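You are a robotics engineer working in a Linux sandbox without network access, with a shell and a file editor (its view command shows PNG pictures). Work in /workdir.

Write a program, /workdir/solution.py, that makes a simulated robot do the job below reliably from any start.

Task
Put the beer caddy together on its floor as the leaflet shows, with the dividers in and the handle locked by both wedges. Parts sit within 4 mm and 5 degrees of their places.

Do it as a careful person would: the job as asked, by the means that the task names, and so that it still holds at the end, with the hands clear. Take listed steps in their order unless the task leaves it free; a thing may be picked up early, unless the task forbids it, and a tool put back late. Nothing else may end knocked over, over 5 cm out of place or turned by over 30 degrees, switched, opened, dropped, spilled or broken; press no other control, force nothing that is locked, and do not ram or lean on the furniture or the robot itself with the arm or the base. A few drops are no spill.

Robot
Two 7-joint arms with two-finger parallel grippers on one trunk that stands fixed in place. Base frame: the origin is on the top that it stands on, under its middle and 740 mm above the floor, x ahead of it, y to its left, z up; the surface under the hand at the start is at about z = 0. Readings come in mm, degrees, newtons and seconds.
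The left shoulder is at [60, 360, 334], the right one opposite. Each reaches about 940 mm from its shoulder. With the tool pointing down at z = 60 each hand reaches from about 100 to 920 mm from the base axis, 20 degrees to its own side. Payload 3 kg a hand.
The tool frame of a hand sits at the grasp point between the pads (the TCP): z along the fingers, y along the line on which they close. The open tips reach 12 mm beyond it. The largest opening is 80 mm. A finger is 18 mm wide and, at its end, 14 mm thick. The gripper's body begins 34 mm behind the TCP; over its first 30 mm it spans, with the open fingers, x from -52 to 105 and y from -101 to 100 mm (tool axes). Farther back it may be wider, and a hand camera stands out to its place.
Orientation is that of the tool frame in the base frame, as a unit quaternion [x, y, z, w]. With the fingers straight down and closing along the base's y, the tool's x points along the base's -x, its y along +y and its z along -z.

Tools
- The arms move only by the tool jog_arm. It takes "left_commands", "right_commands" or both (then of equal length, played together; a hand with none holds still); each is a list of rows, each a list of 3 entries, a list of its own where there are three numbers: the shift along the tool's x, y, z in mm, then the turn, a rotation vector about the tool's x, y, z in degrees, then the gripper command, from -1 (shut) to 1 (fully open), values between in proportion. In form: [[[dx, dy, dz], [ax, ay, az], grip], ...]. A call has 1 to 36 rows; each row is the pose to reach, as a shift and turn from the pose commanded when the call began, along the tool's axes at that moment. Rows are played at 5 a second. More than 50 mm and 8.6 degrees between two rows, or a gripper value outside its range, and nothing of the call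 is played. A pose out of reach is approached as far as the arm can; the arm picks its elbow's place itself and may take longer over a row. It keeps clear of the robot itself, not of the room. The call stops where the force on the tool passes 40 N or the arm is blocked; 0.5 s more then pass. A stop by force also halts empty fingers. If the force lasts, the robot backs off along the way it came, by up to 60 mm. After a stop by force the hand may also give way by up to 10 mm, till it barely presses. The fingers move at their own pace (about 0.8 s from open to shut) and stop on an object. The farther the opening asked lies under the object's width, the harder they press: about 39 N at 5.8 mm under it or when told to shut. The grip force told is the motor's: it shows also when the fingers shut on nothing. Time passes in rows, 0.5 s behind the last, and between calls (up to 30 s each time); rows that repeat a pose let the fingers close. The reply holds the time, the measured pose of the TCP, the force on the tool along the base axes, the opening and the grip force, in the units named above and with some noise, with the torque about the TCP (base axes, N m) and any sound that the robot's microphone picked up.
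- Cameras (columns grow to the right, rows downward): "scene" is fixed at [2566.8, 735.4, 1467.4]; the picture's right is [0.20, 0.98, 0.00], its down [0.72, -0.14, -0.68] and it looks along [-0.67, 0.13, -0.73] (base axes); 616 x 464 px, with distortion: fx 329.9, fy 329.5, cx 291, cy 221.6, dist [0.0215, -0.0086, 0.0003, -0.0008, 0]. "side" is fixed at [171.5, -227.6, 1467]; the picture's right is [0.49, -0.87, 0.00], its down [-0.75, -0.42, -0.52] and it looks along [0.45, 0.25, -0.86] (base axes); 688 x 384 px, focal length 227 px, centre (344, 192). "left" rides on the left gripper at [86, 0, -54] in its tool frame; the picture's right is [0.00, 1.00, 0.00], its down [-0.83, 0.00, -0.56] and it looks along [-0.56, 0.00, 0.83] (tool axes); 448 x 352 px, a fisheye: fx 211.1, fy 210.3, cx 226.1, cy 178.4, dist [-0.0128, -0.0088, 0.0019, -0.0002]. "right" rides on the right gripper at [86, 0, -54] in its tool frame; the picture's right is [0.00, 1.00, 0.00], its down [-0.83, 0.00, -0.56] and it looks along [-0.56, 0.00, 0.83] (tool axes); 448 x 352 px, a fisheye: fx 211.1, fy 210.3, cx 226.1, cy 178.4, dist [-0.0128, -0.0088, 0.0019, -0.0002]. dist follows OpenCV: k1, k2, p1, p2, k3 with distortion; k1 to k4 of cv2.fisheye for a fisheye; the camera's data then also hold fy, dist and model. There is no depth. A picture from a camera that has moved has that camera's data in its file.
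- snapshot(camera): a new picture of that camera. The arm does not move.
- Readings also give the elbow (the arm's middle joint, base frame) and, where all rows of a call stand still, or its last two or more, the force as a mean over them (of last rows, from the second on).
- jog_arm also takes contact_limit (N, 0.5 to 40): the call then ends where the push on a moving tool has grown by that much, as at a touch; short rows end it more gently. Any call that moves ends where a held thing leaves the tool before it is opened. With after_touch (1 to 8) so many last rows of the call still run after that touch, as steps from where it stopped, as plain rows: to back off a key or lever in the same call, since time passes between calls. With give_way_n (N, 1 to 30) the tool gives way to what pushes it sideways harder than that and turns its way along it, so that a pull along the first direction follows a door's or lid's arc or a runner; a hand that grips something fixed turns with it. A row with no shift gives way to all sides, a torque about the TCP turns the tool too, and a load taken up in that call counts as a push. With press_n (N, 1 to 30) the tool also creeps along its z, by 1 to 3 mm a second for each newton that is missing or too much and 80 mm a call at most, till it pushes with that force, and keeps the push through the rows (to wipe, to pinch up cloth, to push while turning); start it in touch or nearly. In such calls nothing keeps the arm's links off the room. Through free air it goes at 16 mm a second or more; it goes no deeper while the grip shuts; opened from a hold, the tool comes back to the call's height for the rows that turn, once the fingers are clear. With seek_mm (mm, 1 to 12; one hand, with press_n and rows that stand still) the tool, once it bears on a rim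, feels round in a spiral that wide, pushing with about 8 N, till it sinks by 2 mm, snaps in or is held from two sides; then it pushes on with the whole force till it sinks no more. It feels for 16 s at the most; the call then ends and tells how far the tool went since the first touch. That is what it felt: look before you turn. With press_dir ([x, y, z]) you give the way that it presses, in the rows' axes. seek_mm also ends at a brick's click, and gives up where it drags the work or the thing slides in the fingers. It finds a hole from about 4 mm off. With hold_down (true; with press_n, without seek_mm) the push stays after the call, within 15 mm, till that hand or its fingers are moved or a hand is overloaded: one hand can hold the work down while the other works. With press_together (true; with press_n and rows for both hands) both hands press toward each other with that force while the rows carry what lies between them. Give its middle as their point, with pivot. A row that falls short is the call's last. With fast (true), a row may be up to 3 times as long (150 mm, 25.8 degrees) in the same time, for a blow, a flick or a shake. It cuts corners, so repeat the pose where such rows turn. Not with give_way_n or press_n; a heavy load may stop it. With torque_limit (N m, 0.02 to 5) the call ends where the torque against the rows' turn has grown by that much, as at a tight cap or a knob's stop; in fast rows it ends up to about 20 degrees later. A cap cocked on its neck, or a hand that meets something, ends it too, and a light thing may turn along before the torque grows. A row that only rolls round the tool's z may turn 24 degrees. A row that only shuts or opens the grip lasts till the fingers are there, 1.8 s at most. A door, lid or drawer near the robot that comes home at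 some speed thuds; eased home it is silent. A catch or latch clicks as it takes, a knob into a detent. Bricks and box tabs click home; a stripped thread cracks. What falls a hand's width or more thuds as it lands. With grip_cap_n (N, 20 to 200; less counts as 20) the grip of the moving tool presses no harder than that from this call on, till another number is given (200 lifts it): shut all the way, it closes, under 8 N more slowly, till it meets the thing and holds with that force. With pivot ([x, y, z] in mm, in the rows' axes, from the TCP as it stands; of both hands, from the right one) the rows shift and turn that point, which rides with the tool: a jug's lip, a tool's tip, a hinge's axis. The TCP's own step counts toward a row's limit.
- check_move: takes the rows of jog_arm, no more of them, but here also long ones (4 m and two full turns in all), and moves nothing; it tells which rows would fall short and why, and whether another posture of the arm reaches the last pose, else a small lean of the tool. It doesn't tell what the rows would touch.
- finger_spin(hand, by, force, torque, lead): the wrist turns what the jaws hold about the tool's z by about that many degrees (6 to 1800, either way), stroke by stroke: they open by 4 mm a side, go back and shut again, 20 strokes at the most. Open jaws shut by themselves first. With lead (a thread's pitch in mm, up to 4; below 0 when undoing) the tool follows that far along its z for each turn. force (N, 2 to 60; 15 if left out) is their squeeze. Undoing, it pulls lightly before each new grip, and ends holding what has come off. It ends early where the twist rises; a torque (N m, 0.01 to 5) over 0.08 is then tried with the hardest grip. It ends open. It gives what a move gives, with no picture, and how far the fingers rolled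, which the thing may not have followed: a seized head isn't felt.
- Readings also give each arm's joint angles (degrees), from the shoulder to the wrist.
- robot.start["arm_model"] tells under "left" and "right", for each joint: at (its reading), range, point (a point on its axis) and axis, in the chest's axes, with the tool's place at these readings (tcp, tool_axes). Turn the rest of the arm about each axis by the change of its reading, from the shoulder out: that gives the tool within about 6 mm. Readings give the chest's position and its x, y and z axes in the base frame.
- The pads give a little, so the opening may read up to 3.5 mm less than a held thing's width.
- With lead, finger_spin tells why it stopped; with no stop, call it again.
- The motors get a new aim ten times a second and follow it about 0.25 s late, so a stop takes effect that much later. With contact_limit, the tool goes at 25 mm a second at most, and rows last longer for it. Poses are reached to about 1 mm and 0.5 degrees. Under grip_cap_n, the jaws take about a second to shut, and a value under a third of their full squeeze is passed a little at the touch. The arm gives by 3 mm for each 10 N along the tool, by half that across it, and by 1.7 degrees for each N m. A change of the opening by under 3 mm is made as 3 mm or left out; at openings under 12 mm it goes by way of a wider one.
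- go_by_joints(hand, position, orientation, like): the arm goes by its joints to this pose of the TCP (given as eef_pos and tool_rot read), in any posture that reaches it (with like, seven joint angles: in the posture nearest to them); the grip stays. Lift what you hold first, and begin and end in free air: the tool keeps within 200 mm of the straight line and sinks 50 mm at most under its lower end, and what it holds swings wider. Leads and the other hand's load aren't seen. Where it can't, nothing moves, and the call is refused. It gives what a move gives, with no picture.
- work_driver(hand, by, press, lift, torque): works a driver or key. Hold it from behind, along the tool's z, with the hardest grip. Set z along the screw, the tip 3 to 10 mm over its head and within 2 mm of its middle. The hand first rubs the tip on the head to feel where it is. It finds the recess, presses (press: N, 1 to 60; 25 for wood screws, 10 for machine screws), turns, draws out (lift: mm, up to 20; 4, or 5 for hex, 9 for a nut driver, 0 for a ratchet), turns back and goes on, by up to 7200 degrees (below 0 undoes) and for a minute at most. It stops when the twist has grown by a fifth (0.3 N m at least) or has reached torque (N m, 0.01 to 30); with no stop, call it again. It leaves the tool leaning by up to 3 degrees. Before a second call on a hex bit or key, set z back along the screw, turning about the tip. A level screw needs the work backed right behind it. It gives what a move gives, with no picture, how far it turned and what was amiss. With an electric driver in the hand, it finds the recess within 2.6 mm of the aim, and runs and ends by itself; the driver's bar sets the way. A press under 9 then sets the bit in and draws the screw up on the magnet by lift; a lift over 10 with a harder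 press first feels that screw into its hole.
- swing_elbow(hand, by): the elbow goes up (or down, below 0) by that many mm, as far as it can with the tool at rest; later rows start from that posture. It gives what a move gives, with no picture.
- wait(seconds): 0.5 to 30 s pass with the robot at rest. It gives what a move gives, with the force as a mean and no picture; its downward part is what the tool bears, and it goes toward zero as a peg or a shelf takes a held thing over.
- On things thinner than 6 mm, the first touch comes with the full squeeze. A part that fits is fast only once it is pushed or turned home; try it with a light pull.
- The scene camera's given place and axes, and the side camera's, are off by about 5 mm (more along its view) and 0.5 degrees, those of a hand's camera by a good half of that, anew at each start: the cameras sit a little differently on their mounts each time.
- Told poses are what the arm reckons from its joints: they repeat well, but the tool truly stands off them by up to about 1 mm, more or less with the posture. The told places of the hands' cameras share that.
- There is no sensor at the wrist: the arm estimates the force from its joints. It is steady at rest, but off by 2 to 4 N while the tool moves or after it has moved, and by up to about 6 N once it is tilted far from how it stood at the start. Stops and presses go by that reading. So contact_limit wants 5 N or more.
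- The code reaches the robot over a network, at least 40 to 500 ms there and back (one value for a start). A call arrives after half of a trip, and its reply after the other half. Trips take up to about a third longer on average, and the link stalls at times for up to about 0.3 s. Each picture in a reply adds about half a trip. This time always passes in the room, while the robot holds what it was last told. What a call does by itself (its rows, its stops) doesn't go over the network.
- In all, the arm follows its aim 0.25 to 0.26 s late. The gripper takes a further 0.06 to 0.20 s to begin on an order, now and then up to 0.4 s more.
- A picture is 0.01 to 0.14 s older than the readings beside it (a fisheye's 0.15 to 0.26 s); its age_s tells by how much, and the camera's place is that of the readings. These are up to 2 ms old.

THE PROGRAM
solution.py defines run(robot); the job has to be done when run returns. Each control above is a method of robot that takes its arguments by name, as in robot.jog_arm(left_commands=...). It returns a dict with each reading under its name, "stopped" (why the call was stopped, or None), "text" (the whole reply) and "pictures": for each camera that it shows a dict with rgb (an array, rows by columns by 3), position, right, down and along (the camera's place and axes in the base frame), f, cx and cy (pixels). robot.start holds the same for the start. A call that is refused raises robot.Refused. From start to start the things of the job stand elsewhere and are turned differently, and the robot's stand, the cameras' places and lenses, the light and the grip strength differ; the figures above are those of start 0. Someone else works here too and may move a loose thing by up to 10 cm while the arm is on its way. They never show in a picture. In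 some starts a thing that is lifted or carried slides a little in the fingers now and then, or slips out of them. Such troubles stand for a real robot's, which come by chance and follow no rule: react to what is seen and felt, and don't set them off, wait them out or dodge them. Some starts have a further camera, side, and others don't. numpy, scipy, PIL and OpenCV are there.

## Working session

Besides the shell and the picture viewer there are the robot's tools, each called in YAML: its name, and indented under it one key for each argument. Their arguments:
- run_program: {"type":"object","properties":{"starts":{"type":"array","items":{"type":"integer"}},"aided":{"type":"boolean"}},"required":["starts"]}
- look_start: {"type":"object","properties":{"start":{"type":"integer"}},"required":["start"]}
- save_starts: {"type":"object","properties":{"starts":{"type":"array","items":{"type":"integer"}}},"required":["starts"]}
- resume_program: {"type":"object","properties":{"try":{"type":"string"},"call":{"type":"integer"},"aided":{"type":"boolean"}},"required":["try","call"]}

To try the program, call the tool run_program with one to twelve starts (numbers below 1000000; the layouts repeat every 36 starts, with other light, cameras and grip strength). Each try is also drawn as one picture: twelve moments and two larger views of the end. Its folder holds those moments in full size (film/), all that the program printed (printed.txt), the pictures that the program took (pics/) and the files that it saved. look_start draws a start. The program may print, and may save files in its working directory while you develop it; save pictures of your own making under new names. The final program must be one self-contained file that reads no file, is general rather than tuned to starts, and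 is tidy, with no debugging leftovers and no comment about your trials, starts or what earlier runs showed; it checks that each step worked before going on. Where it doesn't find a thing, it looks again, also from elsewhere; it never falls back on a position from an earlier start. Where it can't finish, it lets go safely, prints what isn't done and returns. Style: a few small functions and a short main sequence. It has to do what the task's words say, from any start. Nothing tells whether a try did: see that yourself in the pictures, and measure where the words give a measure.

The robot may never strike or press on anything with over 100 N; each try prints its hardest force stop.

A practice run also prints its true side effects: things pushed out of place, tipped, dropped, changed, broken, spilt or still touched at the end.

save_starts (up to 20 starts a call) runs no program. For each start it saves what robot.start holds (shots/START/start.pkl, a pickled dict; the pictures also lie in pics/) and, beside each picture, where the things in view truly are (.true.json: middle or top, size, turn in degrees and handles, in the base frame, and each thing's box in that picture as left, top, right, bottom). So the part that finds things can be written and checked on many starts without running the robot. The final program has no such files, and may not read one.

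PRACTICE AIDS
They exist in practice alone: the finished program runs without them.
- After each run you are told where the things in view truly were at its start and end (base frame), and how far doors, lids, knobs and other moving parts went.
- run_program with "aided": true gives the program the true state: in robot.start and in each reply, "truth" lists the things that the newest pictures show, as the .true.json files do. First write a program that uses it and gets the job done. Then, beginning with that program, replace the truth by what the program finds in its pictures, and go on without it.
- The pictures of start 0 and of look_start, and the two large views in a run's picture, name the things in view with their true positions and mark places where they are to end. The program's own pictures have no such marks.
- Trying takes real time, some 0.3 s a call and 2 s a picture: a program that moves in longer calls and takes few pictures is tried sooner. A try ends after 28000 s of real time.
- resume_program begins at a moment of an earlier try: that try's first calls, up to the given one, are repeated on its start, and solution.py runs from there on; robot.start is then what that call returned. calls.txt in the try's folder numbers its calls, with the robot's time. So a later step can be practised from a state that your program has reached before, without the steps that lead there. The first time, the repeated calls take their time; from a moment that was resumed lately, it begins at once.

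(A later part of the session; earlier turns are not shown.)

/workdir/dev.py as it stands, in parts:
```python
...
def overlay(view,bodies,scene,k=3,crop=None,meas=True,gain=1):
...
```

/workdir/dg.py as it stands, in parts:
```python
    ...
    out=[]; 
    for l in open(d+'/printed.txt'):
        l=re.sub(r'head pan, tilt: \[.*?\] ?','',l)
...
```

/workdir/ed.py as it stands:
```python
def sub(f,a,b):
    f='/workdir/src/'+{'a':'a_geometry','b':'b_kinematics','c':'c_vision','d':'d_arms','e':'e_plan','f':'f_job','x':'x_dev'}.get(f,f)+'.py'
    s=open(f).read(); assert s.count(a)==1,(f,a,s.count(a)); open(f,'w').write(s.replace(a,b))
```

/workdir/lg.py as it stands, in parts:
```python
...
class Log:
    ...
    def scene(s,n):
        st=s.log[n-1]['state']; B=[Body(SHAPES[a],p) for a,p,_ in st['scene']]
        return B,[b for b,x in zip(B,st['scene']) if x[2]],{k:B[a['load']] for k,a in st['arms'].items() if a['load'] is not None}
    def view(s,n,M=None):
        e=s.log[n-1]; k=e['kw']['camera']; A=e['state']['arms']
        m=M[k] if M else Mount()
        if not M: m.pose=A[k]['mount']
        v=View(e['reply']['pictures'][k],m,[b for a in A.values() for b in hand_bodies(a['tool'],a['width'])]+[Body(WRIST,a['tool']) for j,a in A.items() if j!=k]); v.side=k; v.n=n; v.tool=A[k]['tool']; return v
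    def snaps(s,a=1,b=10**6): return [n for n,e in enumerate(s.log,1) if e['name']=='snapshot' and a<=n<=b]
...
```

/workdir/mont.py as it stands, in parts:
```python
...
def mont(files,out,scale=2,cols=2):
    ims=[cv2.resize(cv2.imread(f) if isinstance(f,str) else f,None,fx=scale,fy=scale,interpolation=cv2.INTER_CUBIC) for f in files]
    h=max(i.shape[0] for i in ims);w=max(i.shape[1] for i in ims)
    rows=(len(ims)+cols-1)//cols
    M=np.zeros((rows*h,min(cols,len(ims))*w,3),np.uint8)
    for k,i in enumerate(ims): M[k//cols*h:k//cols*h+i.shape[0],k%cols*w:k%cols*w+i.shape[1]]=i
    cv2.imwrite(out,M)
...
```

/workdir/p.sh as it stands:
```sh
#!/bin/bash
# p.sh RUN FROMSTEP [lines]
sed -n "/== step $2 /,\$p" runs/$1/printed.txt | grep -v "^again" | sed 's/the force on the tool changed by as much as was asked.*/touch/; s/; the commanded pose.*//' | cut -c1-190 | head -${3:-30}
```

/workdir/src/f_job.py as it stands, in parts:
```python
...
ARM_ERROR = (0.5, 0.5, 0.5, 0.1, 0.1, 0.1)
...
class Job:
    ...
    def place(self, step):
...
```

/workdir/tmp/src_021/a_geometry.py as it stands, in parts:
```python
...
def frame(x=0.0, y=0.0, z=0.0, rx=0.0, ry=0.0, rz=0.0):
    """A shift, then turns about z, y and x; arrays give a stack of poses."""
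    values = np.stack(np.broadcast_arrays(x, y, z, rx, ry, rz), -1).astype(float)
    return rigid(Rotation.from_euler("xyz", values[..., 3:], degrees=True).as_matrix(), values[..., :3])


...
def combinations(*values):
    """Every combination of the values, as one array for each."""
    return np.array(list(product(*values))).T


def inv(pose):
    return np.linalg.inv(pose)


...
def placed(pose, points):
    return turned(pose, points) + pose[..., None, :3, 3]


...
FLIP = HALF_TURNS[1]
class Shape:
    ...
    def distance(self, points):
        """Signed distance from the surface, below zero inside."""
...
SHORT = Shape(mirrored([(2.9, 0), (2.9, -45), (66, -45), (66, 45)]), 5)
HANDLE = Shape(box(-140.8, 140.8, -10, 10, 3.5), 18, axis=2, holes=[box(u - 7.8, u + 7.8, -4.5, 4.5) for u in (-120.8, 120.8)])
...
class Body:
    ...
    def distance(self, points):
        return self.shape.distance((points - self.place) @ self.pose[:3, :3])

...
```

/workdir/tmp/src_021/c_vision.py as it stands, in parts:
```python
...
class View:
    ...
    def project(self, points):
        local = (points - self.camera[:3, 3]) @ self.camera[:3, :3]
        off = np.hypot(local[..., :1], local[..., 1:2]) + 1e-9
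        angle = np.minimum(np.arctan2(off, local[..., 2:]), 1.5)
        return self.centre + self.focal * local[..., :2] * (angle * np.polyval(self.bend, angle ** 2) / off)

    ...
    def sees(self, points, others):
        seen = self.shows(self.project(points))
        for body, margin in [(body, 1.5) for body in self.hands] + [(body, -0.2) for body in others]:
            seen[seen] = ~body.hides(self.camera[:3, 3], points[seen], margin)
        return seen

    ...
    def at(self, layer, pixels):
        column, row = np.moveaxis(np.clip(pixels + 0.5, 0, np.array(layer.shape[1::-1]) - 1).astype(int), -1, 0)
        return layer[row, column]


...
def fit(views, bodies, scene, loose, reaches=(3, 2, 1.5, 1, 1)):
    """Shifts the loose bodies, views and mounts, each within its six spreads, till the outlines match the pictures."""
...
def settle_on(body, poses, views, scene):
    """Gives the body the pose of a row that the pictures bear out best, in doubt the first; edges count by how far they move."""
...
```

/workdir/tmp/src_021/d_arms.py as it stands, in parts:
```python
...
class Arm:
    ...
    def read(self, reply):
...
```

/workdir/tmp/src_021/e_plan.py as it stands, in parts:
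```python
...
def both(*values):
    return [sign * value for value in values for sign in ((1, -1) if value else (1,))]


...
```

run_program:
  starts: [35,36,37,38,39,40]

```text
start 35: the program ran to its end; ended at 1435 s after 759 calls; force stops 0; side effects: none; picture: runs/022_start35/film.png
truly, at the start (base frame, mm): end panel middle [850.0, -300.0, 145.0], turned 90.0 degrees; side slat middle [820.0, -110.0, 23.0], turned -90.0 degrees; side slat middle [782.0, -110.0, 23.0], turned -90.0 degrees; side slat middle [744.0, -110.0, 23.0], turned -90.0 degrees; short divider middle [875.0, -130.0, 49.0], turned -90.0 degrees; walnut wedge middle [730.0, -285.0, 36.0], turned 0.0 degrees; end panel middle [270.0, -300.0, 145.0], turned 90.0 degrees; side slat middle [376.0, -110.0, 23.0], turned -90.0 degrees; side slat middle [338.0, -110.0, 23.0], turned -90.0 degrees; side slat middle [283.0, -75.0, 19.0], turned -80.0 degrees; short divider middle [921.0, -130.0, 49.0], turned -90.0 degrees; walnut wedge middle [390.0, -285.0, 36.0], turned -180.0 degrees; long divider middle [225.0, -120.0, 52.0], turned -90.0 degrees; handle bar middle [567.0, -37.0, 9.0], turned 174.0 degrees; caddy leaflet middle [594.0, -430.0, 133.0], turned -179.0 degrees; caddy floor middle [560.0, -165.0, 9.0], turned 180.0 degrees
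truly, at the end (base frame, mm): end panel middle [668.0, -165.0, 143.0], turned 180.0 degrees; side slat middle [561.0, -93.0, 113.0], turned -180.0 degrees; side slat middle [561.0, -236.0, 113.0], turned 0.0 degrees; side slat middle [561.0, -236.0, 75.0], turned 0.0 degrees; short divider middle [595.0, -165.0, 63.0], turned -90.0 degrees; walnut wedge middle [686.0, -165.0, 262.0], turned 0.0 degrees; end panel middle [452.0, -165.0, 143.0], turned 0.0 degrees; side slat middle [561.0, -93.0, 37.0], turned 180.0 degrees; side slat middle [561.0, -236.0, 37.0], turned -180.0 degrees; side slat middle [561.0, -93.0, 75.0], turned 180.0 degrees; short divider middle [527.0, -165.0, 63.0], turned -90.0 degrees; walnut wedge middle [434.0, -165.0, 262.0], turned 180.0 degrees; long divider middle [561.0, -165.0, 60.0], turned 0.0 degrees; handle bar middle [560.0, -165.0, 252.0], turned -180.0 degrees
nd 0.69 [ 0.1  0.3 -0.2  0.0 -0.0 -0.0] 0.0
stop [ 2.0  0.0 22.0] nudge [0.0 0.0 0.0] True [-0.5 -0.6 -0.6] lag 0.2 sway [0.6 0.0] off [ 0.1 -0.6  0.2  0.0 -0.0  0.2]
placed [ 0.7  0.0  0.4 -0.1 -2.1 -0.1] 0.69 [0.6 0.0]
  #745 stopped in row 14 (right hand): the force on the tool changed by as much as was asked; the commanded pose now lies on the row's line, as far along as the tool got
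pressed [-1.4 -0.8  1.5] -1.4
centre 0.7 [0.0 0.6]
cpu 331 
--------------------------------------------------------------------------------------------------------------------------------------------------------------------------------------------------------------------------------------------------------------------------------------------------------------------------------------------------------------------------------------------------------------------------------------------------------------------------------------------------------------------------------------------------------------------------------------------------------------------------------------------------------------------------------------------------------------------------------------------------------------------------------------------------------------------------------------------------------------------------------------------------------------------------------------------------------------------------------------------------------------------------------------------------------------------------------------------------------------------------------------------------------------------------------------------------------------------------------------------------------------------------------------------------------------------------------------------------------------------------------------------------------------------------------------------------------------------------------------------------------------------------------------------------------------------------------------------------------------------------------------------------------------------------------------------------------------------------------------------------------------------------------------------------------------------------------------------------------------------------------------------------------------------------------------------------------------------------------------------------------------------------------------------------------------------------------------------------------------------------------

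start 36: the program ran to its end; ended at 1564 s after 842 calls; force stops 0; side effects: none; picture: runs/022_start36/film.png
truly, at the start (base frame, mm): end panel middle [850.0, -300.0, 145.0], turned 90.0 degrees; side slat middle [819.0, -131.0, 20.0], turned -90.0 degrees; side slat middle [782.0, -110.0, 23.0], turned -90.0 degrees; side slat middle [744.0, -110.0, 23.0], turned -90.0 degrees; short divider middle [875.0, -130.0, 49.0], turned -90.0 degrees; walnut wedge middle [730.0, -285.0, 36.0], turned 0.0 degrees; end panel middle [270.0, -300.0, 145.0], turned 90.0 degrees; side slat middle [376.0, -110.0, 23.0], turned -90.0 degrees; side slat middle [338.0, -110.0, 23.0], turned -90.0 degrees; side slat middle [300.0, -110.0, 23.0], turned -90.0 degrees; short divider middle [921.0, -130.0, 49.0], turned -90.0 degrees; walnut wedge middle [390.0, -285.0, 36.0], turned -180.0 degrees; long divider middle [225.0, -120.0, 52.0], turned -90.0 degrees; handle bar middle [582.0, -15.0, 9.0], turned 171.0 degrees; caddy leaflet middle [571.0, -422.0, 133.0], turned 179.0 degrees; caddy floor middle [560.0, -165.0, 9.0], turned 180.0 degrees
truly, at the end (base frame, mm): end panel middle [669.0, -165.0, 143.0], turned 180.0 degrees; side slat middle [561.0, -237.0, 113.0], turned 180.0 degrees; side slat middle [561.0, -93.0, 75.0], turned 180.0 degrees; side slat middle [561.0, -237.0, 75.0], turned 180.0 degrees; short divider middle [595.0, -165.0, 63.0], turned -90.0 degrees; walnut wedge middle [686.0, -166.0, 263.0], turned 0.0 degrees; end panel middle [452.0, -165.0, 143.0], turned 0.0 degrees; side slat middle [561.0, -93.0, 37.0], turned 180.0 degrees; side slat middle [561.0, -236.0, 37.0], turned 180.0 degrees; side slat middle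 [562.0, -93.0, 113.0], turned 0.0 degrees; short divider middle [526.0, -165.0, 63.0], turned -90.0 degrees; walnut wedge middle [434.0, -164.0, 262.0], turned 180.0 degrees; long divider middle [560.0, -165.0, 60.0], turned 0.0 degrees; handle bar middle [560.0, -165.0, 252.0], turned 180.0 degrees
0 -0.0  0.0] 0.01
stop [ 3.0  0.0 35.0] nudge [0.0 0.0 0.0] True [-0.9  1.5 -1.1] lag 0.0 sway [3.3 0.0] off [-0.1 -0.1 -0.0 -0.1 -0.2  0.1]
[0.44, 0.43, 0.38] in hand 0.63 [ 0.1 -0.0  0.1  0.1  0.0  0.0] 0.09
stop [ 2.0  0.0 22.0] nudge [0.0 0.0 0.0] True [-0.7  1.2 -0.4] lag -0.1 sway [ 3.3 -0.6] off [-0.1  0.2 -0.1  0.0 -0.2  0.0]
placed [ 0.5 -0.3  2.4  0.3  0.5  0.1] 0.77 [2.2 0.0]
pressed [-2.2 -0.2 11.8] 0.8
centre 1.4 [-0.6  2.2]
cpu 359 
---------------------------------------------------------------------------------------------------------------------------------------------------------------------------------------------------------------------------------------------------------------------------------------------------------------------------------------------------------------------------------------------------------------------------------------------------------------------------------------------------------------------------------------------------------------------------------------------------------------------------------------------------------------------------------------------------------------------------------------------------------------------------------------------------------------------------------------------------------------------------------------------------------------------------------------------------------------------------------------------------------------------------------------------------------------------------------------------------------------------------------------------------------------------------------------------------------------------------------------------------------------------------------------------------------------------------------------------------------------------------------------------------------------------------------------------------------------------------------------------------------------------------------------------------------------------------------------------------------------------------------------------------------------------------------------------------------------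-----------------------------------------------------------------------------------------------------------------------------------------------------------------------------------------------------------------------------------------------------------------------------------------------------------------------------------------------------------------------------------------------------------------

start 37: the program ran to its end; ended at 1894 s after 848 calls; force stops 0; side effects: none; picture: runs/022_start37/film.png
truly, at the start (base frame, mm): end panel middle [850.0, -300.0, 145.0], turned 90.0 degrees; side slat middle [820.0, -110.0, 23.0], turned -90.0 degrees; side slat middle [782.0, -110.0, 23.0], turned -90.0 degrees; side slat middle [744.0, -110.0, 23.0], turned -90.0 degrees; short divider middle [875.0, -130.0, 49.0], turned -90.0 degrees; walnut wedge middle [730.0, -285.0, 36.0], turned 0.0 degrees; end panel middle [270.0, -300.0, 145.0], turned 90.0 degrees; side slat middle [376.0, -110.0, 23.0], turned -90.0 degrees; side slat middle [338.0, -110.0, 23.0], turned -90.0 degrees; side slat middle [261.0, -166.0, 19.0], turned -93.0 degrees; short divider middle [921.0, -130.0, 49.0], turned -90.0 degrees; walnut wedge middle [389.0, -285.0, 36.0], turned 180.0 degrees; long divider middle [225.0, -120.0, 52.0], turned -90.0 degrees; handle bar middle [555.0, -21.0, 9.0], turned 174.0 degrees; caddy leaflet middle [578.0, -431.0, 133.0], turned 177.0 degrees; caddy floor middle [560.0, -165.0, 9.0], turned 180.0 degrees
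truly, at the end (base frame, mm): end panel middle [668.0, -165.0, 143.0], turned 180.0 degrees; side slat middle [561.0, -93.0, 113.0], turned 0.0 degrees; side slat middle [561.0, -237.0, 113.0], turned 0.0 degrees; side slat middle [561.0, -237.0, 75.0], turned 0.0 degrees; short divider middle [594.0, -165.0, 63.0], turned -90.0 degrees; walnut wedge middle [686.0, -165.0, 262.0], turned 0.0 degrees; end panel middle [452.0, -165.0, 143.0], turned 0.0 degrees; side slat middle [561.0, -93.0, 37.0], turned 0.0 degrees; side slat middle [561.0, -237.0, 37.0], turned -180.0 degrees; side slat middle [561.0, -94.0, 75.0], turned 0.0 degrees; short divider middle [526.0, -165.0, 63.0], turned -90.0 degrees; walnut wedge middle [434.0, -164.0, 262.0], turned 180.0 degrees; long divider middle [560.0, -165.0, 60.0], turned 0.0 degrees; handle bar middle [561.0, -165.0, 252.0], turned 0.0 degrees
.2  0.0 -0.0  0.0] -0.0
stop [ 3.0  0.0 35.0] nudge [0.0 0.0 0.0] True [-2.0  1.8  0.1] lag 0.3 sway [ 0.6 -1.1] off [0.5 0.2 0.2 0.1 0.1 0.1]
[0.68, 0.45, 0.32] in hand 0.67 [-0.1  0.1 -0.2  0.0  0.0  0.0] 0.0
stop [ 2.0  0.0 22.0] nudge [0.0 0.0 0.0] True [-0.6  0.4  0.1] lag 0.4 sway [ 0.6 -1.1] off [ 0.6 -0.0  0.4  0.1  0.1  0.1]
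placed [ 0.7 -0.3  0.2 -0.1 -1.8  0.0] 0.51 [ 0.6 -1.1]
pressed [-2.5  0.9 12.1] 0.8
centre 0.7 [0.0 0.0]
cpu 391 
--------------------------------------------------------------------------------------------------------------------------------------------------------------------------------------------------------------------------------------------------------------------------------------------------------------------------------------------------------------------------------------------------------------------------------------------------------------------------------------------------------------------------------------------------------------------------------------------------------------------------------------------------------------------------------------------------------------------------------------------------------------------------------------------------------------------------------------------------------------------------------------------------------------------------------------------------------------------------------------------------------------------------------------------------------------------------------------------------------------------------------------------------------------------------------------------------------------------------------------------------------------------------------------------------------------------------------------------------------------------------------------------------------------------------------------------------------------------------------------------------------------------------------------------------------------------------------------------------------------------------------------------------------------------------------------------------------------------------------------------------------------------------------------------------------------------------------------------------------------------------------------------------------------------------------------------------------------------------------------------------------------------------------------------------------------------------------------------------------------------------------

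start 38: the program ran to its end; ended at 1396 s after 784 calls; force stops 0; side effects: none; picture: runs/022_start38/film.png
truly, at the start (base frame, mm): end panel middle [850.0, -300.0, 145.0], turned 90.0 degrees; side slat middle [820.0, -110.0, 23.0], turned -90.0 degrees; side slat middle [782.0, -110.0, 23.0], turned -90.0 degrees; side slat middle [744.0, -110.0, 23.0], turned -90.0 degrees; short divider middle [875.0, -130.0, 49.0], turned -90.0 degrees; walnut wedge middle [730.0, -285.0, 36.0], turned 0.0 degrees; end panel middle [270.0, -300.0, 145.0], turned 90.0 degrees; side slat middle [376.0, -110.0, 23.0], turned -90.0 degrees; side slat middle [338.0, -110.0, 23.0], turned -90.0 degrees; side slat middle [300.0, -110.0, 23.0], turned -90.0 degrees; short divider middle [921.0, -130.0, 49.0], turned -90.0 degrees; walnut wedge middle [390.0, -285.0, 36.0], turned -180.0 degrees; long divider middle [225.0, -120.0, 52.0], turned -90.0 degrees; handle bar middle [557.0, -29.0, 9.0], turned -176.0 degrees; caddy leaflet middle [578.0, -424.0, 133.0], turned -179.0 degrees; caddy floor middle [560.0, -165.0, 9.0], turned 180.0 degrees
truly, at the end (base frame, mm): end panel middle [669.0, -165.0, 143.0], turned 180.0 degrees; side slat middle [561.0, -93.0, 75.0], turned 180.0 degrees; side slat middle [561.0, -237.0, 113.0], turned 0.0 degrees; side slat middle [561.0, -237.0, 75.0], turned 0.0 degrees; short divider middle [595.0, -166.0, 63.0], turned -90.0 degrees; walnut wedge middle [686.0, -165.0, 262.0], turned 0.0 degrees; end panel middle [452.0, -165.0, 143.0], turned 0.0 degrees; side slat middle [561.0, -94.0, 37.0], turned 180.0 degrees; side slat middle [561.0, -237.0, 37.0], turned 180.0 degrees; side slat middle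 [561.0, -94.0, 113.0], turned 180.0 degrees; short divider middle [527.0, -166.0, 63.0], turned -90.0 degrees; walnut wedge middle [434.0, -165.0, 262.0], turned 180.0 degrees; long divider middle [561.0, -166.0, 60.0], turned 0.0 degrees; handle bar middle [560.0, -165.0, 252.0], turned 0.0 degrees
 0.65 [-0.2  0.0 -0.1  0.0 -0.0  0.0] 0.01
stop [ 2.0  0.0 22.0] nudge [0.0 0.0 0.0] True [-0.2 -1.3  0.0] lag -0.2 sway [1.1 1.1] off [-0.0 -0.1 -0.2  0.1  0.0 -0.0]
placed [ 0.8 -0.0 -0.5  0.3 -1.6 -0.2] 0.68 [1.1 1.1]
  #770 stopped in row 14 (right hand): the force on the tool changed by as much as was asked; the commanded pose now lies on the row's line, as far along as the tool got
pressed [ 1.8 -0.1 -1.2] -0.1
centre 0.0 [0.0 0.6]
cpu 354 
---------------------------------------------------------------------------------------------------------------------------------------------------------------------------------------------------------------------------------------------------------------------------------------------------------------------------------------------------------------------------------------------------------------------------------------------------------------------------------------------------------------------------------------------------------------------------------------------------------------------------------------------------------------------------------------------------------------------------------------------------------------------------------------------------------------------------------------------------------------------------------------------------------------------------------------------------------------------------------------------------------------------------------------------------------------------------------------------------------------------------------------------------------------------------------------------------------------------------------------------------------------------------------------------------------------------------------------------------------------------------------------------------------------------------------------------------------------------------------------------------------------------------------------------------------------------------------------------------------------------------------------------------------------------------------------------------------------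-----------------------------------------------------------------------------------------------------------------------------------------------------------------------------------------------------------------------------------------------------------------------------------------------------------------------------------------------------------------------------------------------------------------

start 39: the program ran to its end; ended at 1467 s after 806 calls; force stops 0; side effects: none; picture: runs/022_start39/film.png
truly, at the start (base frame, mm): end panel middle [850.0, -300.0, 145.0], turned 90.0 degrees; side slat middle [820.0, -110.0, 23.0], turned -90.0 degrees; side slat middle [782.0, -110.0, 23.0], turned -90.0 degrees; side slat middle [744.0, -110.0, 23.0], turned -90.0 degrees; short divider middle [875.0, -130.0, 49.0], turned -90.0 degrees; walnut wedge middle [730.0, -285.0, 36.0], turned 0.0 degrees; end panel middle [270.0, -300.0, 145.0], turned 90.0 degrees; side slat middle [376.0, -110.0, 23.0], turned -90.0 degrees; side slat middle [338.0, -110.0, 23.0], turned -90.0 degrees; side slat middle [265.0, -93.0, 19.0], turned -89.0 degrees; short divider middle [921.0, -130.0, 49.0], turned -90.0 degrees; walnut wedge middle [390.0, -285.0, 36.0], turned -180.0 degrees; long divider middle [225.0, -120.0, 52.0], turned -90.0 degrees; handle bar middle [583.0, 8.0, 9.0], turned -177.0 degrees; caddy leaflet middle [573.0, -437.0, 133.0], turned 180.0 degrees; caddy floor middle [560.0, -165.0, 9.0], turned 180.0 degrees
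truly, at the end (base frame, mm): end panel middle [669.0, -165.0, 143.0], turned 180.0 degrees; side slat middle [562.0, -94.0, 113.0], turned 0.0 degrees; side slat middle [561.0, -237.0, 113.0], turned 0.0 degrees; side slat middle [561.0, -237.0, 75.0], turned 0.0 degrees; short divider middle [595.0, -165.0, 63.0], turned -90.0 degrees; walnut wedge middle [687.0, -165.0, 263.0], turned 0.0 degrees; end panel middle [452.0, -165.0, 143.0], turned 0.0 degrees; side slat middle [561.0, -94.0, 37.0], turned 0.0 degrees; side slat middle [561.0, -237.0, 37.0], turned 180.0 degrees; side slat middle [561.0, -94.0, 75.0], turned 180.0 degrees; short divider middle [526.0, -165.0, 63.0], turned -90.0 degrees; walnut wedge middle [435.0, -166.0, 262.0], turned -180.0 degrees; long divider middle [561.0, -165.0, 60.0], turned 0.0 degrees; handle bar middle [561.0, -165.0, 252.0], turned 0.0 degrees
 hand 0.58 [-0.0  0.0 -0.0  0.1 -0.0  0.0] 0.04
stop [ 2.0  0.0 22.0] nudge [0.0 0.0 0.0] True [-1.5  0.7 -1.2] lag 0.8 sway [ 3.3 -0.6] off [ 0.4  0.2  0.8 -0.1 -0.0  0.2]
placed [0.8 0.4 0.3 0.1 0.2 0.2] 0.77 [2.8 0.0]
  #792 stopped in row 14 (right hand): the force on the tool changed by as much as was asked; the commanded pose now lies on the row's line, as far along as the tool got
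pressed [-2.1 -0.2  3.2] -0.4
centre 1.4 [1.1 1.7]
cpu 371 
--------------------------------------------------------------------------------------------------------------------------------------------------------------------------------------------------------------------------------------------------------------------------------------------------------------------------------------------------------------------------------------------------------------------------------------------------------------------------------------------------------------------------------------------------------------------------------------------------------------------------------------------------------------------------------------------------------------------------------------------------------------------------------------------------------------------------------------------------------------------------------------------------------------------------------------------------------------------------------------------------------------------------------------------------------------------------------------------------------------------------------------------------------------------------------------------------------------------------------------------------------------------------------------------------------------------------------------------------------------------------------------------------------------------------------------------------------------------------------------------------------------------------------------------------------------------------------------------------------------------------------------------------------------------------------------------------------------------------------------------------------------------------------------------------------------------------------------------------------------------------------------------------------------------------------------------------------------------------------------------------------------------------------------------------------------------------------------------------------------------------------

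start 40: the program ran to its end; ended at 1522 s after 817 calls; force stops 0; side effects: none; picture: runs/022_start40/film.png
truly, at the start (base frame, mm): end panel middle [850.0, -300.0, 145.0], turned 90.0 degrees; side slat middle [820.0, -110.0, 23.0], turned -90.0 degrees; side slat middle [782.0, -110.0, 23.0], turned -90.0 degrees; side slat middle [744.0, -110.0, 23.0], turned -90.0 degrees; short divider middle [875.0, -130.0, 49.0], turned -90.0 degrees; walnut wedge middle [730.0, -285.0, 36.0], turned 0.0 degrees; end panel middle [270.0, -300.0, 145.0], turned 90.0 degrees; side slat middle [376.0, -110.0, 23.0], turned -90.0 degrees; side slat middle [338.0, -110.0, 23.0], turned -90.0 degrees; side slat middle [300.0, -110.0, 23.0], turned -90.0 degrees; short divider middle [921.0, -130.0, 49.0], turned -90.0 degrees; walnut wedge middle [390.0, -285.0, 36.0], turned -180.0 degrees; long divider middle [225.0, -120.0, 52.0], turned -90.0 degrees; handle bar middle [556.0, -22.0, 9.0], turned -175.0 degrees; caddy leaflet middle [583.0, -428.0, 133.0], turned 179.0 degrees; caddy floor middle [560.0, -165.0, 9.0], turned 180.0 degrees
truly, at the end (base frame, mm): end panel middle [668.0, -165.0, 143.0], turned 180.0 degrees; side slat middle [561.0, -94.0, 75.0], turned 180.0 degrees; side slat middle [560.0, -237.0, 113.0], turned 0.0 degrees; side slat middle [560.0, -237.0, 75.0], turned 0.0 degrees; short divider middle [595.0, -165.0, 63.0], turned -90.0 degrees; walnut wedge middle [685.0, -165.0, 262.0], turned 0.0 degrees; end panel middle [452.0, -165.0, 143.0], turned 0.0 degrees; side slat middle [561.0, -94.0, 37.0], turned 180.0 degrees; side slat middle [560.0, -237.0, 37.0], turned 180.0 degrees; side slat middle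 [560.0, -94.0, 113.0], turned 180.0 degrees; short divider middle [526.0, -165.0, 63.0], turned -90.0 degrees; walnut wedge middle [433.0, -164.0, 262.0], turned 180.0 degrees; long divider middle [560.0, -165.0, 60.0], turned 0.0 degrees; handle bar middle [559.0, -165.0, 252.0], turned 0.0 degrees
67 [-0.2  0.1 -0.2  0.0  0.0  0.0] 0.01
stop [ 2.0  0.0 22.0] nudge [0.0 0.0 0.0] True [-0.5  1.2 -1.0] lag -0.5 sway [0.6 0.0] off [ 0.2 -0.4 -0.6 -0.1 -0.1  0.1]
placed [ 0.6  0.4  0.4  0.0 -1.8  0.1] 0.63 [ 0.6 -0.6]
  #803 stopped in row 14 (right hand): the force on the tool changed by as much as was asked; the commanded pose now lies on the row's line, as far along as the tool got
pressed [-0.2 -0.4  1.4] 0.2
centre 0.0 [-1.7  1.1]
cpu 375 
---------------------------------------------------------------------------------------------------------------------------------------------------------------------------------------------------------------------------------------------------------------------------------------------------------------------------------------------------------------------------------------------------------------------------------------------------------------------------------------------------------------------------------------------------------------------------------------------------------------------------------------------------------------------------------------------------------------------------------------------------------------------------------------------------------------------------------------------------------------------------------------------------------------------------------------------------------------------------------------------------------------------------------------------------------------------------------------------------------------------------------------------------------------------------------------------------------------------------------------------------------------------------------------------------------------------------------------------------------------------------------------------------------------------------------------------------------------------------------------------------------------------------------------------------------------------------------------------------------------------------------------------------------------------------------------------------------------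-----------------------------------------------------------------------------------------------------------------------------------------------------------------------------------------------------------------------------------------------------------------------------------------------------------------------------------------------------------------------------------------------------------------
```

```bash
cd /workdir && cp -r src tmp/src_022 && python dg.py '022*' | sed -E 's/pressed \[[^]]*\]/P/g; s/slid \[[^]]*\] 0.0/slid/g'
```

```text
022_start35 [4@244] RRR [5@306] #313t R [11@616] lag0.1sw[10, -1] [12@663] centre 0.7 [0.0 1.1] #703t P 0.7 [13@705] centre 0.7 [0.0 1.1] #745t P -1.4 centre 0.7 [0.0 0.6]
022_start36 [3@187] RRRR [4@252] RR [6@370] #376t R [9@528] placed0.76[0,0,29,0,1,0] #576t P 0.1 [12@679] centre 2.8 [-2.2 2.2] slid centre -28.0 [-1.1 1.7] slid centre 25.2 [0.0 3.3] slid centre 1.4 [-2.2 2.2] #770t P -0.2 [13@772] centre 2.1 [-2.2 2.2] slid centre 0.0 [0.6 2.2] P 0.8 centre 1.4 [-0.6 2.2]
022_start37 [3@188] RR [4@246] RRR [5@308] R [7@425] RR [11@624] hand0.73[-5,0,-15,0,6,0] hand0.64[-15,2,-10,0,-4,0] hand0.71[-19,1,-1,0,0,0] !!there is no clear way for the left arm lag-0.2sw[10, 9] lag2.0sw[10, 9] lag0.0sw[10, 1] [12@735] centre -0.7 [8.3 3.9] slid centre 0.7 [-0.6 0.6] R placed0.41[0,0,0,0,0,0] #792t P -0.1 [13@794] centre -0.0 [0.0 0.0] P 0.8 centre 0.7 [0.0 0.0]
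022_start38 [2@145] #180t [3@189] RRR [4@251] RRR [11@621] lag2.2sw[17, 13] lag0.3sw[10, 9] lag-0.1sw[10, 9] lag0.4sw[10, 1] lag0.2sw[10, 0] [12@673] centre 0.7 [4.4 1.7] slid centre 0.0 [0.6 0.6] #728t P -0.1 [13@730] centre 0.0 [0.6 0.6] #770t P -0.1 centre 0.0 [0.0 0.6]
022_start39 [-1@52] !!the part is no longer where it was seen [3@221] RR [4@279] RRR [7@452] R [8@511] placed0.77[1,10,0,-10,0,0] [10@608] hand0.82[-1,0,-4,0,0,0] [11@662] lag0.2sw[10, 7] lag0.5sw[10, 7] lag0.5sw[10, 5] lag0.3sw[10, 4] [12@710] centre 0.7 [ 1.7 -2.8] #750t P -0.3 [13@752] centre 0.7 [1.1 1.7] #792t P -0.4 centre 1.4 [1.1 1.7]
022_start40 [3@187] RRRR [4@251] RRR [5@313] R [10@569] #577 stopped in row 6 (right hand): the held thing left the tool; the comma !!the part slipped out of the fingers [11@658] hand0.85[-2,0,-8,0,3,0] lag0.5sw[9, 8] lag0.2sw[9, 9] lag0.3sw[9, 8] [12@705] centre 1.4 [3.3 1.1] slid centre 0.0 [-0.6 0.6] placed0.41[0,0,0,0,-1,0] #761t P -0.1 [13@763] centre 0.0 [-1.1 0.6] #803t P 0.2 centre 0.0 [-1.7 1.1]
```

```bash
cd /workdir && cat > t_sd.py <<'E'
from lg import *
import re
for d in sorted(sum((glob.glob('runs/'+g) for g in sys.argv[1:]),[])):
    run=d.split('/')[-1]; L=Log(run)
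    for n in L.snaps():
        if 'pick' not in L.log[n-1]['where'] or n+5>len(L.log): continue
        v=L.view(n); B,built,_=L.scene(n+1); b=min((b for b in B if b not in built),key=lambda b:b.distance(v.tool[:3]@(0,0,60,1)))
        if b.shape is not SHORT or 'grab' not in L.log[n+2]['where'] or b.place[0]<900: continue
        s=v.side; g=inv(b.pose)@L.log[n+2]['state']['arms'][s]['aim']; r=L.log[n+2]['reply']; r2=L.log[n+3]['reply']
        m=next((k for k in range(n+4,len(L.log)) if 'watch' in L.log[k]['where']),None)
        g2=inv(L.log[m+3]['state']['arms'][s]['grip']) if m and not r2['stopped'] else g
        print(run,b.place[0].round(1),'g',g[:3,3].round(0),'z',g[:3,2].round(2).tolist(),'roll',np.degrees(np.arccos(abs(g[1,1]))).round(),'w',r[s+'_grip_width'],r[s+'_finger_force'],r[s+'_contact_force'][0],'->',r2[s+'_grip_width'],r2[s+'_finger_force'],(r2['stopped'] or '')[8:16],g2[:3,3].round(0))
E
python t_sd.py '019*' '02*'
```

```text
019_start17 919.1 g [-55.   0.  36.] z [0.56, -0.39, -0.73] roll 28.0 w 13.2 28.1 -5.9 -> 4.8 28.0  [-57.  -1.  40.]
019_start19 921.2 g [55.  0. 36.] z [-0.56, 0.39, -0.73] roll 28.0 w 13.3 32.7 -7.2 -> 4.8 33.2  [57.  0. 41.]
019_start62 919.7 g [-55.   0.  36.] z [0.56, -0.39, -0.73] roll 28.0 w 13.6 26.7 -8.8 -> 4.8 26.9  [-56.  -1.  38.]
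020_start23 921.3 g [-55.   0.  36.] z [0.56, -0.45, -0.7] roll 33.0 w 16.5 23.4 -4.5 -> 4.8 22.8  [-54.  -0.  43.]
020_start24 922.2 g [55.  0. 36.] z [-0.56, 0.45, -0.7] roll 33.0 w 16.5 23.0 -9.1 -> 4.8 22.6  [54. -0. 42.]
020_start25 919.5 g [-55.   0.  36.] z [0.56, -0.45, -0.7] roll 33.0 w 15.5 33.2 -11.1 -> 4.6 32.8  [-55.  -1.  38.]
020_start27 920.9 g [-55.  -0.  36.] z [0.56, -0.39, -0.73] roll 28.0 w 13.9 29.6 -3.3 -> 0.0 23.4 in row 7 [-55.  -0.  36.]
020_start27 929.0 g [-55.  -0.  36.] z [0.56, -0.45, -0.7] roll 33.0 w 20.0 29.8 -9.7 -> 33.7 0.1  [55.  1. 42.]
020_start27 924.2 g [55. -0. 36.] z [-0.56, 0.45, -0.7] roll 33.0 w 16.4 29.9 -5.6 -> 4.7 29.9  [55.  1. 42.]
020_start29 921.9 g [-55.  -0.  36.] z [0.64, -0.42, -0.64] roll 33.0 w 16.6 23.3 -7.9 -> 4.7 23.0  [-54.   0.  43.]
020_start30 922.3 g [-55.   0.  36.] z [0.64, -0.42, -0.64] roll 33.0 w 15.4 40.8 -10.7 -> 4.6 40.8  [-54.   1.  42.]
021_start23 923.0 g [55. -0. 36.] z [-0.56, 0.45, -0.7] roll 33.0 w 16.8 23.4 -7.7 -> 0.0 16.8 in row 9 [55. -0. 36.]
021_start31 920.5 g [55.  0. 36.] z [-0.64, 0.42, -0.64] roll 33.0 w 14.3 40.1 -9.4 -> 4.6 40.4  [55. -0. 42.]
021_start32 920.1 g [-55.  -0.  36.] z [0.56, -0.45, -0.7] roll 33.0 w 15.7 25.9 -6.0 -> 4.8 25.2  [-56.   1.  40.]
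021_start33 920.4 g [-55.   0.  36.] z [0.56, -0.45, -0.7] roll 33.0 w 16.4 24.4 -7.7 -> 4.7 24.1  [-56.   0.  41.]
021_start34 919.2 g [-55.  -0.  36.] z [0.56, -0.45, -0.7] roll 33.0 w 15.1 28.0 -6.6 -> 4.6 28.1  [-58.  -2.  40.]
022_start35 922.3 g [-55.   0.  36.] z [0.56, -0.39, -0.73] roll 28.0 w 14.6 33.8 -11.4 -> 4.7 33.7  [-54.   1.  39.]
022_start36 918.4 g [-55.   0.  36.] z [0.56, -0.39, -0.73] roll 28.0 w 13.0 26.7 -7.8 -> 4.8 27.2  [-56.  -2.  38.]
022_start37 920.5 g [-55.   0.  36.] z [0.56, -0.45, -0.7] roll 33.0 w 15.4 28.5 -11.0 -> 4.8 28.1  [-56.  -1.  40.]
022_start38 921.5 g [55.  0. 36.] z [-0.64, 0.42, -0.64] roll 33.0 w 15.1 40.0 -11.0 -> 4.6 39.5  [55. -1. 42.]
022_start39 921.0 g [55.  0. 36.] z [-0.64, 0.42, -0.64] roll 33.0 w 16.5 24.9 -8.2 -> 5.0 25.2  [56.  0. 41.]
022_start40 920.7 g [55. -0. 36.] z [-0.56, 0.45, -0.7] roll 33.0 w 14.0 44.1 -10.7 -> 0.0 31.4 in row 6 [55. -0. 36.]
022_start40 927.4 g [55. -0. 36.] z [-0.56, 0.45, -0.7] roll 33.0 w 16.7 44.2 -15.6 -> 4.6 43.9  [56.  0. 41.]
```

```bash
cd /workdir && cat > t_ch.py <<'E'
from lg import *
L=Log(sys.argv[1]); ims=[]
ns=[n for n in L.snaps() if 'centre_handle' in L.log[n-1]['where']]
print(ns)
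for n in ns[int(sys.argv[2]):int(sys.argv[3])]:
    v=L.view(n); B,built,_=L.scene(n); h=next(b for b in B if b.shape is HANDLE)
    ims.append(overlay(v,[h],B,3,(110,70,340,260)))
mont(ims,'tmp/m.png',1,2)
E
python t_ch.py 022_start36 2 4
```

```text
[683, 684, 699, 700, 716, 717, 733, 734, 776, 777, 792, 793, 835, 836]
```

View /workdir/tmp/m.png

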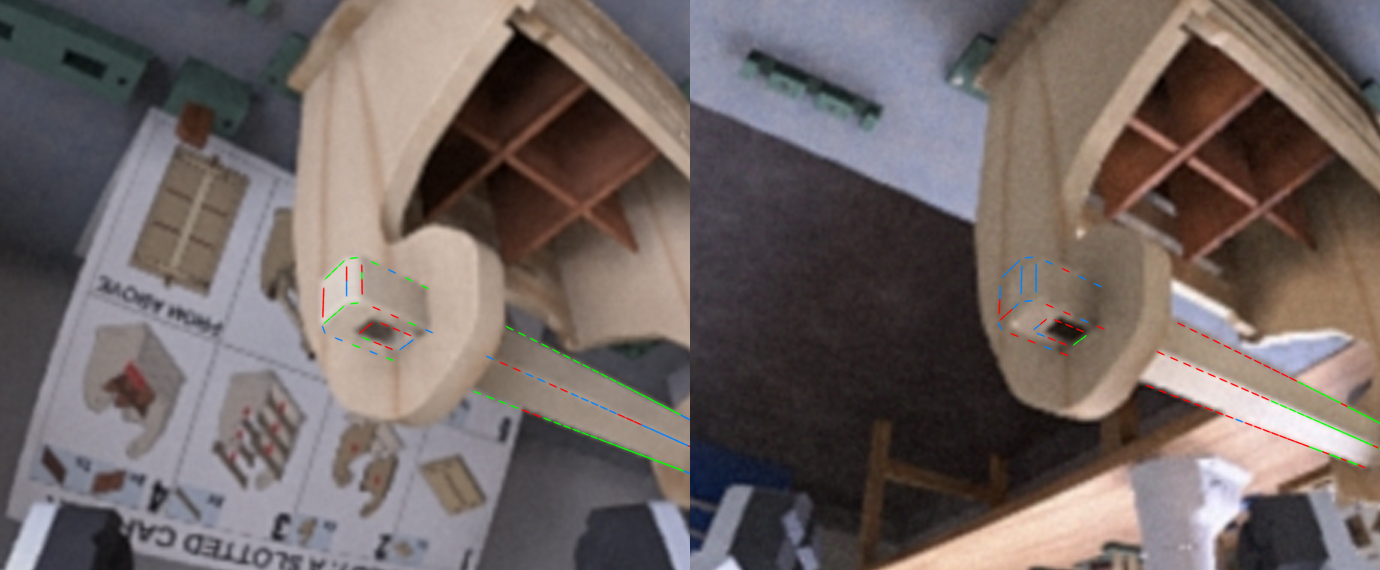

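```bash
cd /workdir && cat > t_mo.py <<'E'
from lg import *
import re
def mortise(home, views, scene):
    shifts, scores = np.arange(-36, 36, 0.4), 0
    for view, end in product(views, (home, home @ FLIP)):
        x, y = combinations(np.arange(-4.5, 5), (-2, 0, 2))
        points = placed(home @ frame(x=shifts) @ inv(home) @ end, np.c_[128.6 + x, y, 0 * y + 9])
        light = np.log(view.at(view.image, view.project(points)).sum(2) + 0.01)
        seen = view.sees(points.reshape(-1, 3), scene).reshape(light.shape).all(1)
        scores = scores + seen * (light @ np.sign(x) / 15).clip(0, 1.5)
    k = scores.argmax()
    return shifts[k], scores[k], scores[np.abs(shifts - shifts[k]) > 5].max()
for d in sorted(sum((glob.glob('runs/'+g) for g in sys.argv[1:]),[])):
    run=d.split('/')[-1]; L=Log(run)
    ns=[n for n in L.snaps() if 'centre_handle' in L.log[n-1]['where']]
    old=re.findall(r'centre (\S+)',open(d+'/printed.txt').read()); out=[]
    for n,o in zip(ns[::2],old):
        V=[L.view(n),L.view(n+1)]; B,built,_=L.scene(min(n+2,len(L.log))); h=next(b for b in B if b.shape is HANDLE)
        home=L.log[n]['state']['homes'][B.index(h)]; rest=[b for b in built if b is not h]
        fit(V,rest,B,{v:ARM_ERROR for v in V},(3,2,1.5,1))
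        out.append(o+'>%.1f(%.1f/%.1f)'%mortise(home,V,rest))
    print(run[1:3],run[9:],*out)
E
python t_mo.py '018*' '019*' '02*'
```

```text
Traceback (most recent call last):
  File "/workdir/t_mo.py", line 14, in <module>
    run=d.split('/')[-1]; L=Log(run)
                            ~~~^^^^^
  File "/workdir/lg.py", line 5, in __init__
    s.dir=glob.glob(f'/workdir/runs/{run}')[0]; d=pickle.load(open(s.dir+'/log.pkl','rb')); s.log=d['log']; s.marks=d['marks']
                                                              ~~~~^^^^^^^^^^^^^^^^^^^^^^^
FileNotFoundError: [Errno 2] No such file or directory: '/workdir/runs/018_start18/log.pkl'
```

```bash
cd /workdir && python t_mo.py '019*' '02*'
```

```text
19 16
19 17 4.2>3.6(2.9/0.5) -0.0>-1.6(3.0/0.6) -0.7>-2.0(3.0/0.6) -0.7>-3.2(1.5/1.5) -0.7>-11.2(0.8/0.4)
19 19 1.4>1.6(2.9/0.5) 0.7>-2.0(1.5/1.4) 1.4>-10.8(0.6/0.1)
19 22
19 54
19 62
20 23 4.9>4.0(3.0/0.5) 0.0>-2.0(3.0/1.3)
20 24 0.7>-0.0(3.0/0.6) 0.7>-0.8(2.8/1.1) 0.7>-2.0(1.5/1.5) 0.7>11.2(0.9/0.9)
20 25 1.4>-0.0(3.0/1.0) 0.7>-1.6(1.5/1.2) 0.7>-31.6(1.0/0.6)
20 27 1.4>-1.2(3.0/2.3) 2.1>-0.0(1.5/1.4) -0.0>-2.4(1.5/1.4) -0.7>-28.8(0.9/0.7)
20 29 0.7>-0.8(3.0/0.8) 0.0>-2.0(3.0/1.4) 0.0>-2.0(1.5/1.1) -0.7>-11.2(0.8/0.6)
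20 30 0.7>-1.2(2.8/0.9) 0.0>-2.4(1.5/1.4) 0.7>11.2(0.8/0.6)
21 23
21 31 0.7>-0.0(2.9/1.2) 0.7>-0.4(1.5/1.3) 0.7>11.2(0.9/0.8)
21 32 -0.0>-1.2(3.0/0.7) -0.7>-2.8(3.0/1.1) 3.5>2.4(3.0/0.5) -0.0>-2.0(3.0/1.1) -0.0>-2.8(1.5/1.4) -0.7>-11.2(0.9/0.3)
21 33 0.7>-0.8(3.0/1.2) 2.1>-0.0(1.5/1.3) 0.0>-2.8(1.5/1.2) 0.7>11.2(0.7/0.6)
21 34 0.7>-2.0(3.0/0.9) -0.0>-2.4(3.0/0.8) -0.0>-3.6(1.5/1.3) -0.0>-11.2(0.6/0.3)
21 35
22 35 0.7>-1.6(3.0/2.0) 0.7>-1.6(1.5/1.5) 0.7>-32.0(1.1/0.4)
22 36 2.8>1.6(2.9/1.4) -28.0>-2.4(3.0/1.4) 25.2>23.6(1.5/0.9) 1.4>1.6(2.8/0.6) 2.1>-1.2(1.5/1.3) 0.0>-2.8(1.5/1.1) 1.4>-35.6(1.2/0.3)
22 37 -0.7>-2.0(3.0/1.0) 0.7>-1.6(3.0/1.1) -0.0>-1.2(1.5/1.0) 0.7>-33.6(1.1/0.8)
22 38 0.7>-0.4(3.0/1.0) 0.0>-1.2(2.9/1.1) 0.0>-2.0(1.5/1.4) 0.0>-36.0(1.1/0.8)
22 39 0.7>-0.4(3.0/0.7) 0.7>-2.0(1.5/1.5) 1.4>11.2(1.1/0.6)
22 40 1.4>-0.4(3.0/1.2) 0.0>-2.0(3.0/1.2) 0.0>-3.6(1.5/1.3) 0.0>-32.0(1.4/0.6)
```

```bash
cd /workdir && python - <<'E'
from ed import sub
sub('f', "settle_on(handle, home @ frame(x=both(*np.arange(0, 36, 0.7))), views, self.scene)",
         "settle_on(handle, handle.pose @ frame(x=both(*np.arange(0, 36 if self.left.failures else 10, 0.7))), views, self.scene)")
E
cat t_s.py; cat t_fake.py; cat t_put.py; ./p.sh 022_start37 11 22
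```

```text
# replays the survey on logged pictures
from lg import *
import dev
from fake import Fake,truth
dev.print=lambda *a,**k:None
for g in sys.argv[1:]:
  for d in sorted(glob.glob('runs/'+g)):
    run=d.split('/')[1]; L=Log(run); n=int(run.split('start')[1]); J=Job(Fake(n%36)); M={a.side:a.mount for a in J.arms}
    end=next((k for k,e in enumerate(L.log,1) if e['name']=='snapshot' and 'pick' in e['where']),len(L.log))
    S=L.snaps(1,end-1)[:14]; V=[L.view(k,M) for k in S]; groups=[V[2:8],V[8:]]
    J.look=lambda *a:V[:2]; J.tour=lambda *a:groups.pop(0); J.right.park=lambda:0; t=time.time()
    try: J.survey()
    except Trouble as e: print(run,e); continue
    T=true_bodies(truth(n%36)); out=[]
    for tb in T:
        c=[b for b in J.scene if b.shape is tb.shape]
        if not c: out.append('NO '+SN[tb.shape]); continue
        b=min(c,key=lambda b:norm(b.place-tb.place)); tp=min(tb.pose@(b.shape.twins if b.shape not in(PANEL,WEDGE) else HALF_TURNS),key=lambda q:apart(q,b.pose)[1]); s=to_step(tp,b.pose)
        if np.abs(s).max()>(2.5 if b.shape is not LEAFLET else 8): out.append(f'{SN[b.shape]}{tb.place[0]:.0f}{s.round().astype(int).tolist()}')
    print(run,len(V),len(J.scene),f'{time.time()-t:.0f}s',*out,flush=True)
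from fake import *
import dev,traceback,os
def desc(h):
    g=h.grasp; back=-g[:3,2]
    return f'{h.arm.side[0]} c{h.cost:.1f} u{g[0,3]:.0f} lean{np.degrees(np.arcsin(h.pose[:2,:3]@back)).round()} cam{(h.pose[:2,:3]@g[:3,0]).round()}'
dev.Arm.look=dev.Arm.settle=lambda s:None; dev.Job.check=lambda s,p,w:setattr(p.part,"pose",s.seat(p)) or 0; dev.settle_on=lambda b,p,*a:setattr(b,'pose',p[0]); _pr=Job.press; Job.press=lambda s,p:_pr(s,p) or True; dev.fit=lambda *a,**k:None; dev.support=lambda *a:1; dev.best_match=lambda sh,p,*a:Body(sh,p[len(p)//2]); dev.Job.look_again=lambda s:None; dev.Job.measure=lambda *a,**k:None; dev.print=lambda *a,**k:print(*a) if a[0]=='TROUBLE' else None
Job.retry=lambda s,a,*d:a(*d)
_p,_i=Job.pick,Job.insert
def pick(s,h): print('   pick',h.part.place[:2],desc(h),end=' | '); return _p(s,h)
def ins(s,h,st): print('put',desc(h),end=' | '); return _i(s,h,st)
Job.pick,Job.insert=pick,ins
_f=Arm.face
def face(s,pose,target,*a,**k):
    _f(s,pose,target,*a,**k); d=(s.tool@CAMERA_IN_TOOL)[:3,3]-pose[:3]@(*target,1); print(f'eye {norm(d):.0f} az{np.degrees(np.arctan2(d[1],d[0])):.0f} sl{np.degrees(np.arccos(unit(d)[2])):.0f}',end=' | ')
Arm.face=face
_r=Arm.route
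def route(s,g,m=25):
    r=_r(s,g,m)
    if not len(r) and m==25: print('noroute',end=' ')
    if 0: Q=np.array([s.joints,g]); print('\n   noroute',s.side,s.room(Q),Q.round().tolist(),s.chain.forward(Q)[0][:,:3,3].round().tolist())
    return r
Arm.route=route
_t=Arm.travel
def trav(s,g,*a):
    try: _t(s,g,*a)
    except Trouble:
        Q=np.array([s.joints,g]); print('\n   room',s.room(Q),len(s.stations(Q)),Q.round(),s.chain.forward(Q)[0][:,:3,3].round(),'other',s.other.tool[:3,3].round()); raise
Arm.travel=trav
for n in map(int,sys.argv[1:]):
    R=Fake(n); J=Job(R); J.scene+=true_bodies(truth(n)); J.floor=[b for b in J.scene if b.shape is FLOOR][0]; J.built.append(J.floor)
    if not any(b.shape is LEAFLET for b in J.scene): J.scene.append(Body(LEAFLET,frame(598,J.floor.place[1]-247,138,rx=30.2)))
    print('=====',n)
    for a in J.arms: a.move(frame(z=max(450-a.aim[2,3],0))@a.aim,stride=40)
    J.right.park(); J.left.park()
    for k,st in [(-1,LAY_READY)]+list(enumerate(STEPS)):
        if 'NOSLAT' in os.environ and st.shape is SLAT:
            p=next(b for b in J.scene if b.shape is SLAT and b not in J.built); p.pose=J.floor.pose@st.goals[0]; J.built.append(p); continue
        t0=time.time(); print(k,st.name,end='')
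        try: J.mount(st)
        except Trouble as e:
            print('\n   TROUBLE',e,[f.name for f in traceback.extract_tb(e.__traceback__)][2:])
            p=next((a.load for a in J.arms if a.load),None) or next((b for b in J.scene if b.shape is st.shape and b not in J.built and len(J.built)<k+2),None)
            for a in J.arms: a.load=None; a.ahead=[]
            if p and k>=0: J.homes[p]=p.pose=J.floor.pose@st.goals[0]; J.built.append(p)
            for a in J.arms: a.read(R.put(a.side,a.chain.postures(frame(380,a.chain.shoulder[1],470,rx=180,rz=180)[None])[1][0])); a.aim=a.tool; a.fingers(80)
        print(f'{time.time()-t0:.0f}s robot {R.t:.0f}',flush=True)
from fake import *
J,L=from_log(sys.argv[1],int(sys.argv[2])); step=STEPS[int(sys.argv[3])]
part=next(b for b in J.scene if b.shape is step.shape and b not in J.built)
t=time.time(); P=J.puts(step,part,J.arms); print(time.time()-t,len(P))
B=[b for b in J.scene if b is not part]
for h in P[:int(sys.argv[4])]:
    c,r=h.arm.chain.balls(h.joints); T=h.pose@h.grasp
    print(round(h.cost,2),h.arm.side,T[:3,3].round(),T[:3,2].round(2),T[:3,0].round(1),h.joints[-1].round(),bounds(c,B,r).round())
== step 11 handle call 624 clock 1367.0 cpu 300
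[0.92, 0.92] [] pick left [550.2  29.5   9.9] moved [-0.2 -0.2 -0.4  0.0  0.1 -0.0]
width 19.6 force [-2.2  0.8  2.3]
[0.72, 0.71, 0.67] in hand 0.73 [ -5.4  -0.4 -15.1  -0.0   6.4  -0.0] 0.54
in hand 0.78 [ 2.4  0.6  1.0 -0.0  0.2  0.0] 0.09
width 19.3 force [-0.7  0.9  0.6]
[0.6, 0.59, 0.55] in hand 0.64 [-15.2   1.6 -10.1  -0.2  -3.5  -0.0] 0.36
[0.73, 0.7, 0.56] in hand 0.71 [-18.7   1.2  -0.9   0.0   0.4   0.0] 0.25
in hand 0.89 [ 0.8 -1.5  0.3 -0.0 -0.2  0.0] 0.05
TROUBLE there is no clear way for the left arm
in hand 0.72 [ 0.2  1.6  1.0  0.0  0.0 -0.0] 0.06
width 19.6 force [-1.4 -3.3  0.5]
in hand 0.72 [ 0.2  0.5 -1.6 -0.2 -0.1 -0.1] 0.08
in hand 0.75 [-0.0 -0.2 -0.1 -0.0 -0.1  0.0] -0.0
stop [-260.0    0.0    0.0] nudge [0.0 0.0 0.0] True [-0.5  0.2  1.1] lag -0.3 sway [0.6 1.1] off [ 0.4 -0.8  0.0 -0.0 -0.1 -0.3]
[0.24, 0.24, 0.23] in hand 0.68 [-0.1 -0.4  0.0 -0.0  0.1 -0.0] 0.0
stop [-236.0    0.0    0.0] nudge [0.0 0.0 0.0] True [-2.6  0.6 -1.1] lag 0.2 sway [2.8 3.9] off [-0.2 -0.6 -0.0 -0.0  0.1 -0.0]
[0.68, 0.67, 0.59] in hand 0.61 [ 0.1  0.8 -0.2  0.0 -0.5  0.0] 0.12
stop [-48.0   0.0   0.0] nudge [0.0 0.0 0.0] True [-3.5  1.9  1.5] lag -0.2 sway [9.9 8.8] off [ 0.4  0.6  0.4 -0.0 -0.7 -0.0]
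in hand 0.72 [-2.1 -0.0 -0.3  0.0 -0.2 -0.0] 0.28
stop [-22.0   0.0   0.0] nudge [0.0 0.0 0.0] True [-2.1  1.8  1.4] lag 2.0 sway [10.5  8.8] off [-1.9 -0.1 -0.4 -0.0 -0.2 -0.0]
[0.68, 0.53, 0.19] in hand 0.7 [ 0.1 -0.4 -0.1 -0.0  0.2  0.0] 0.01
```

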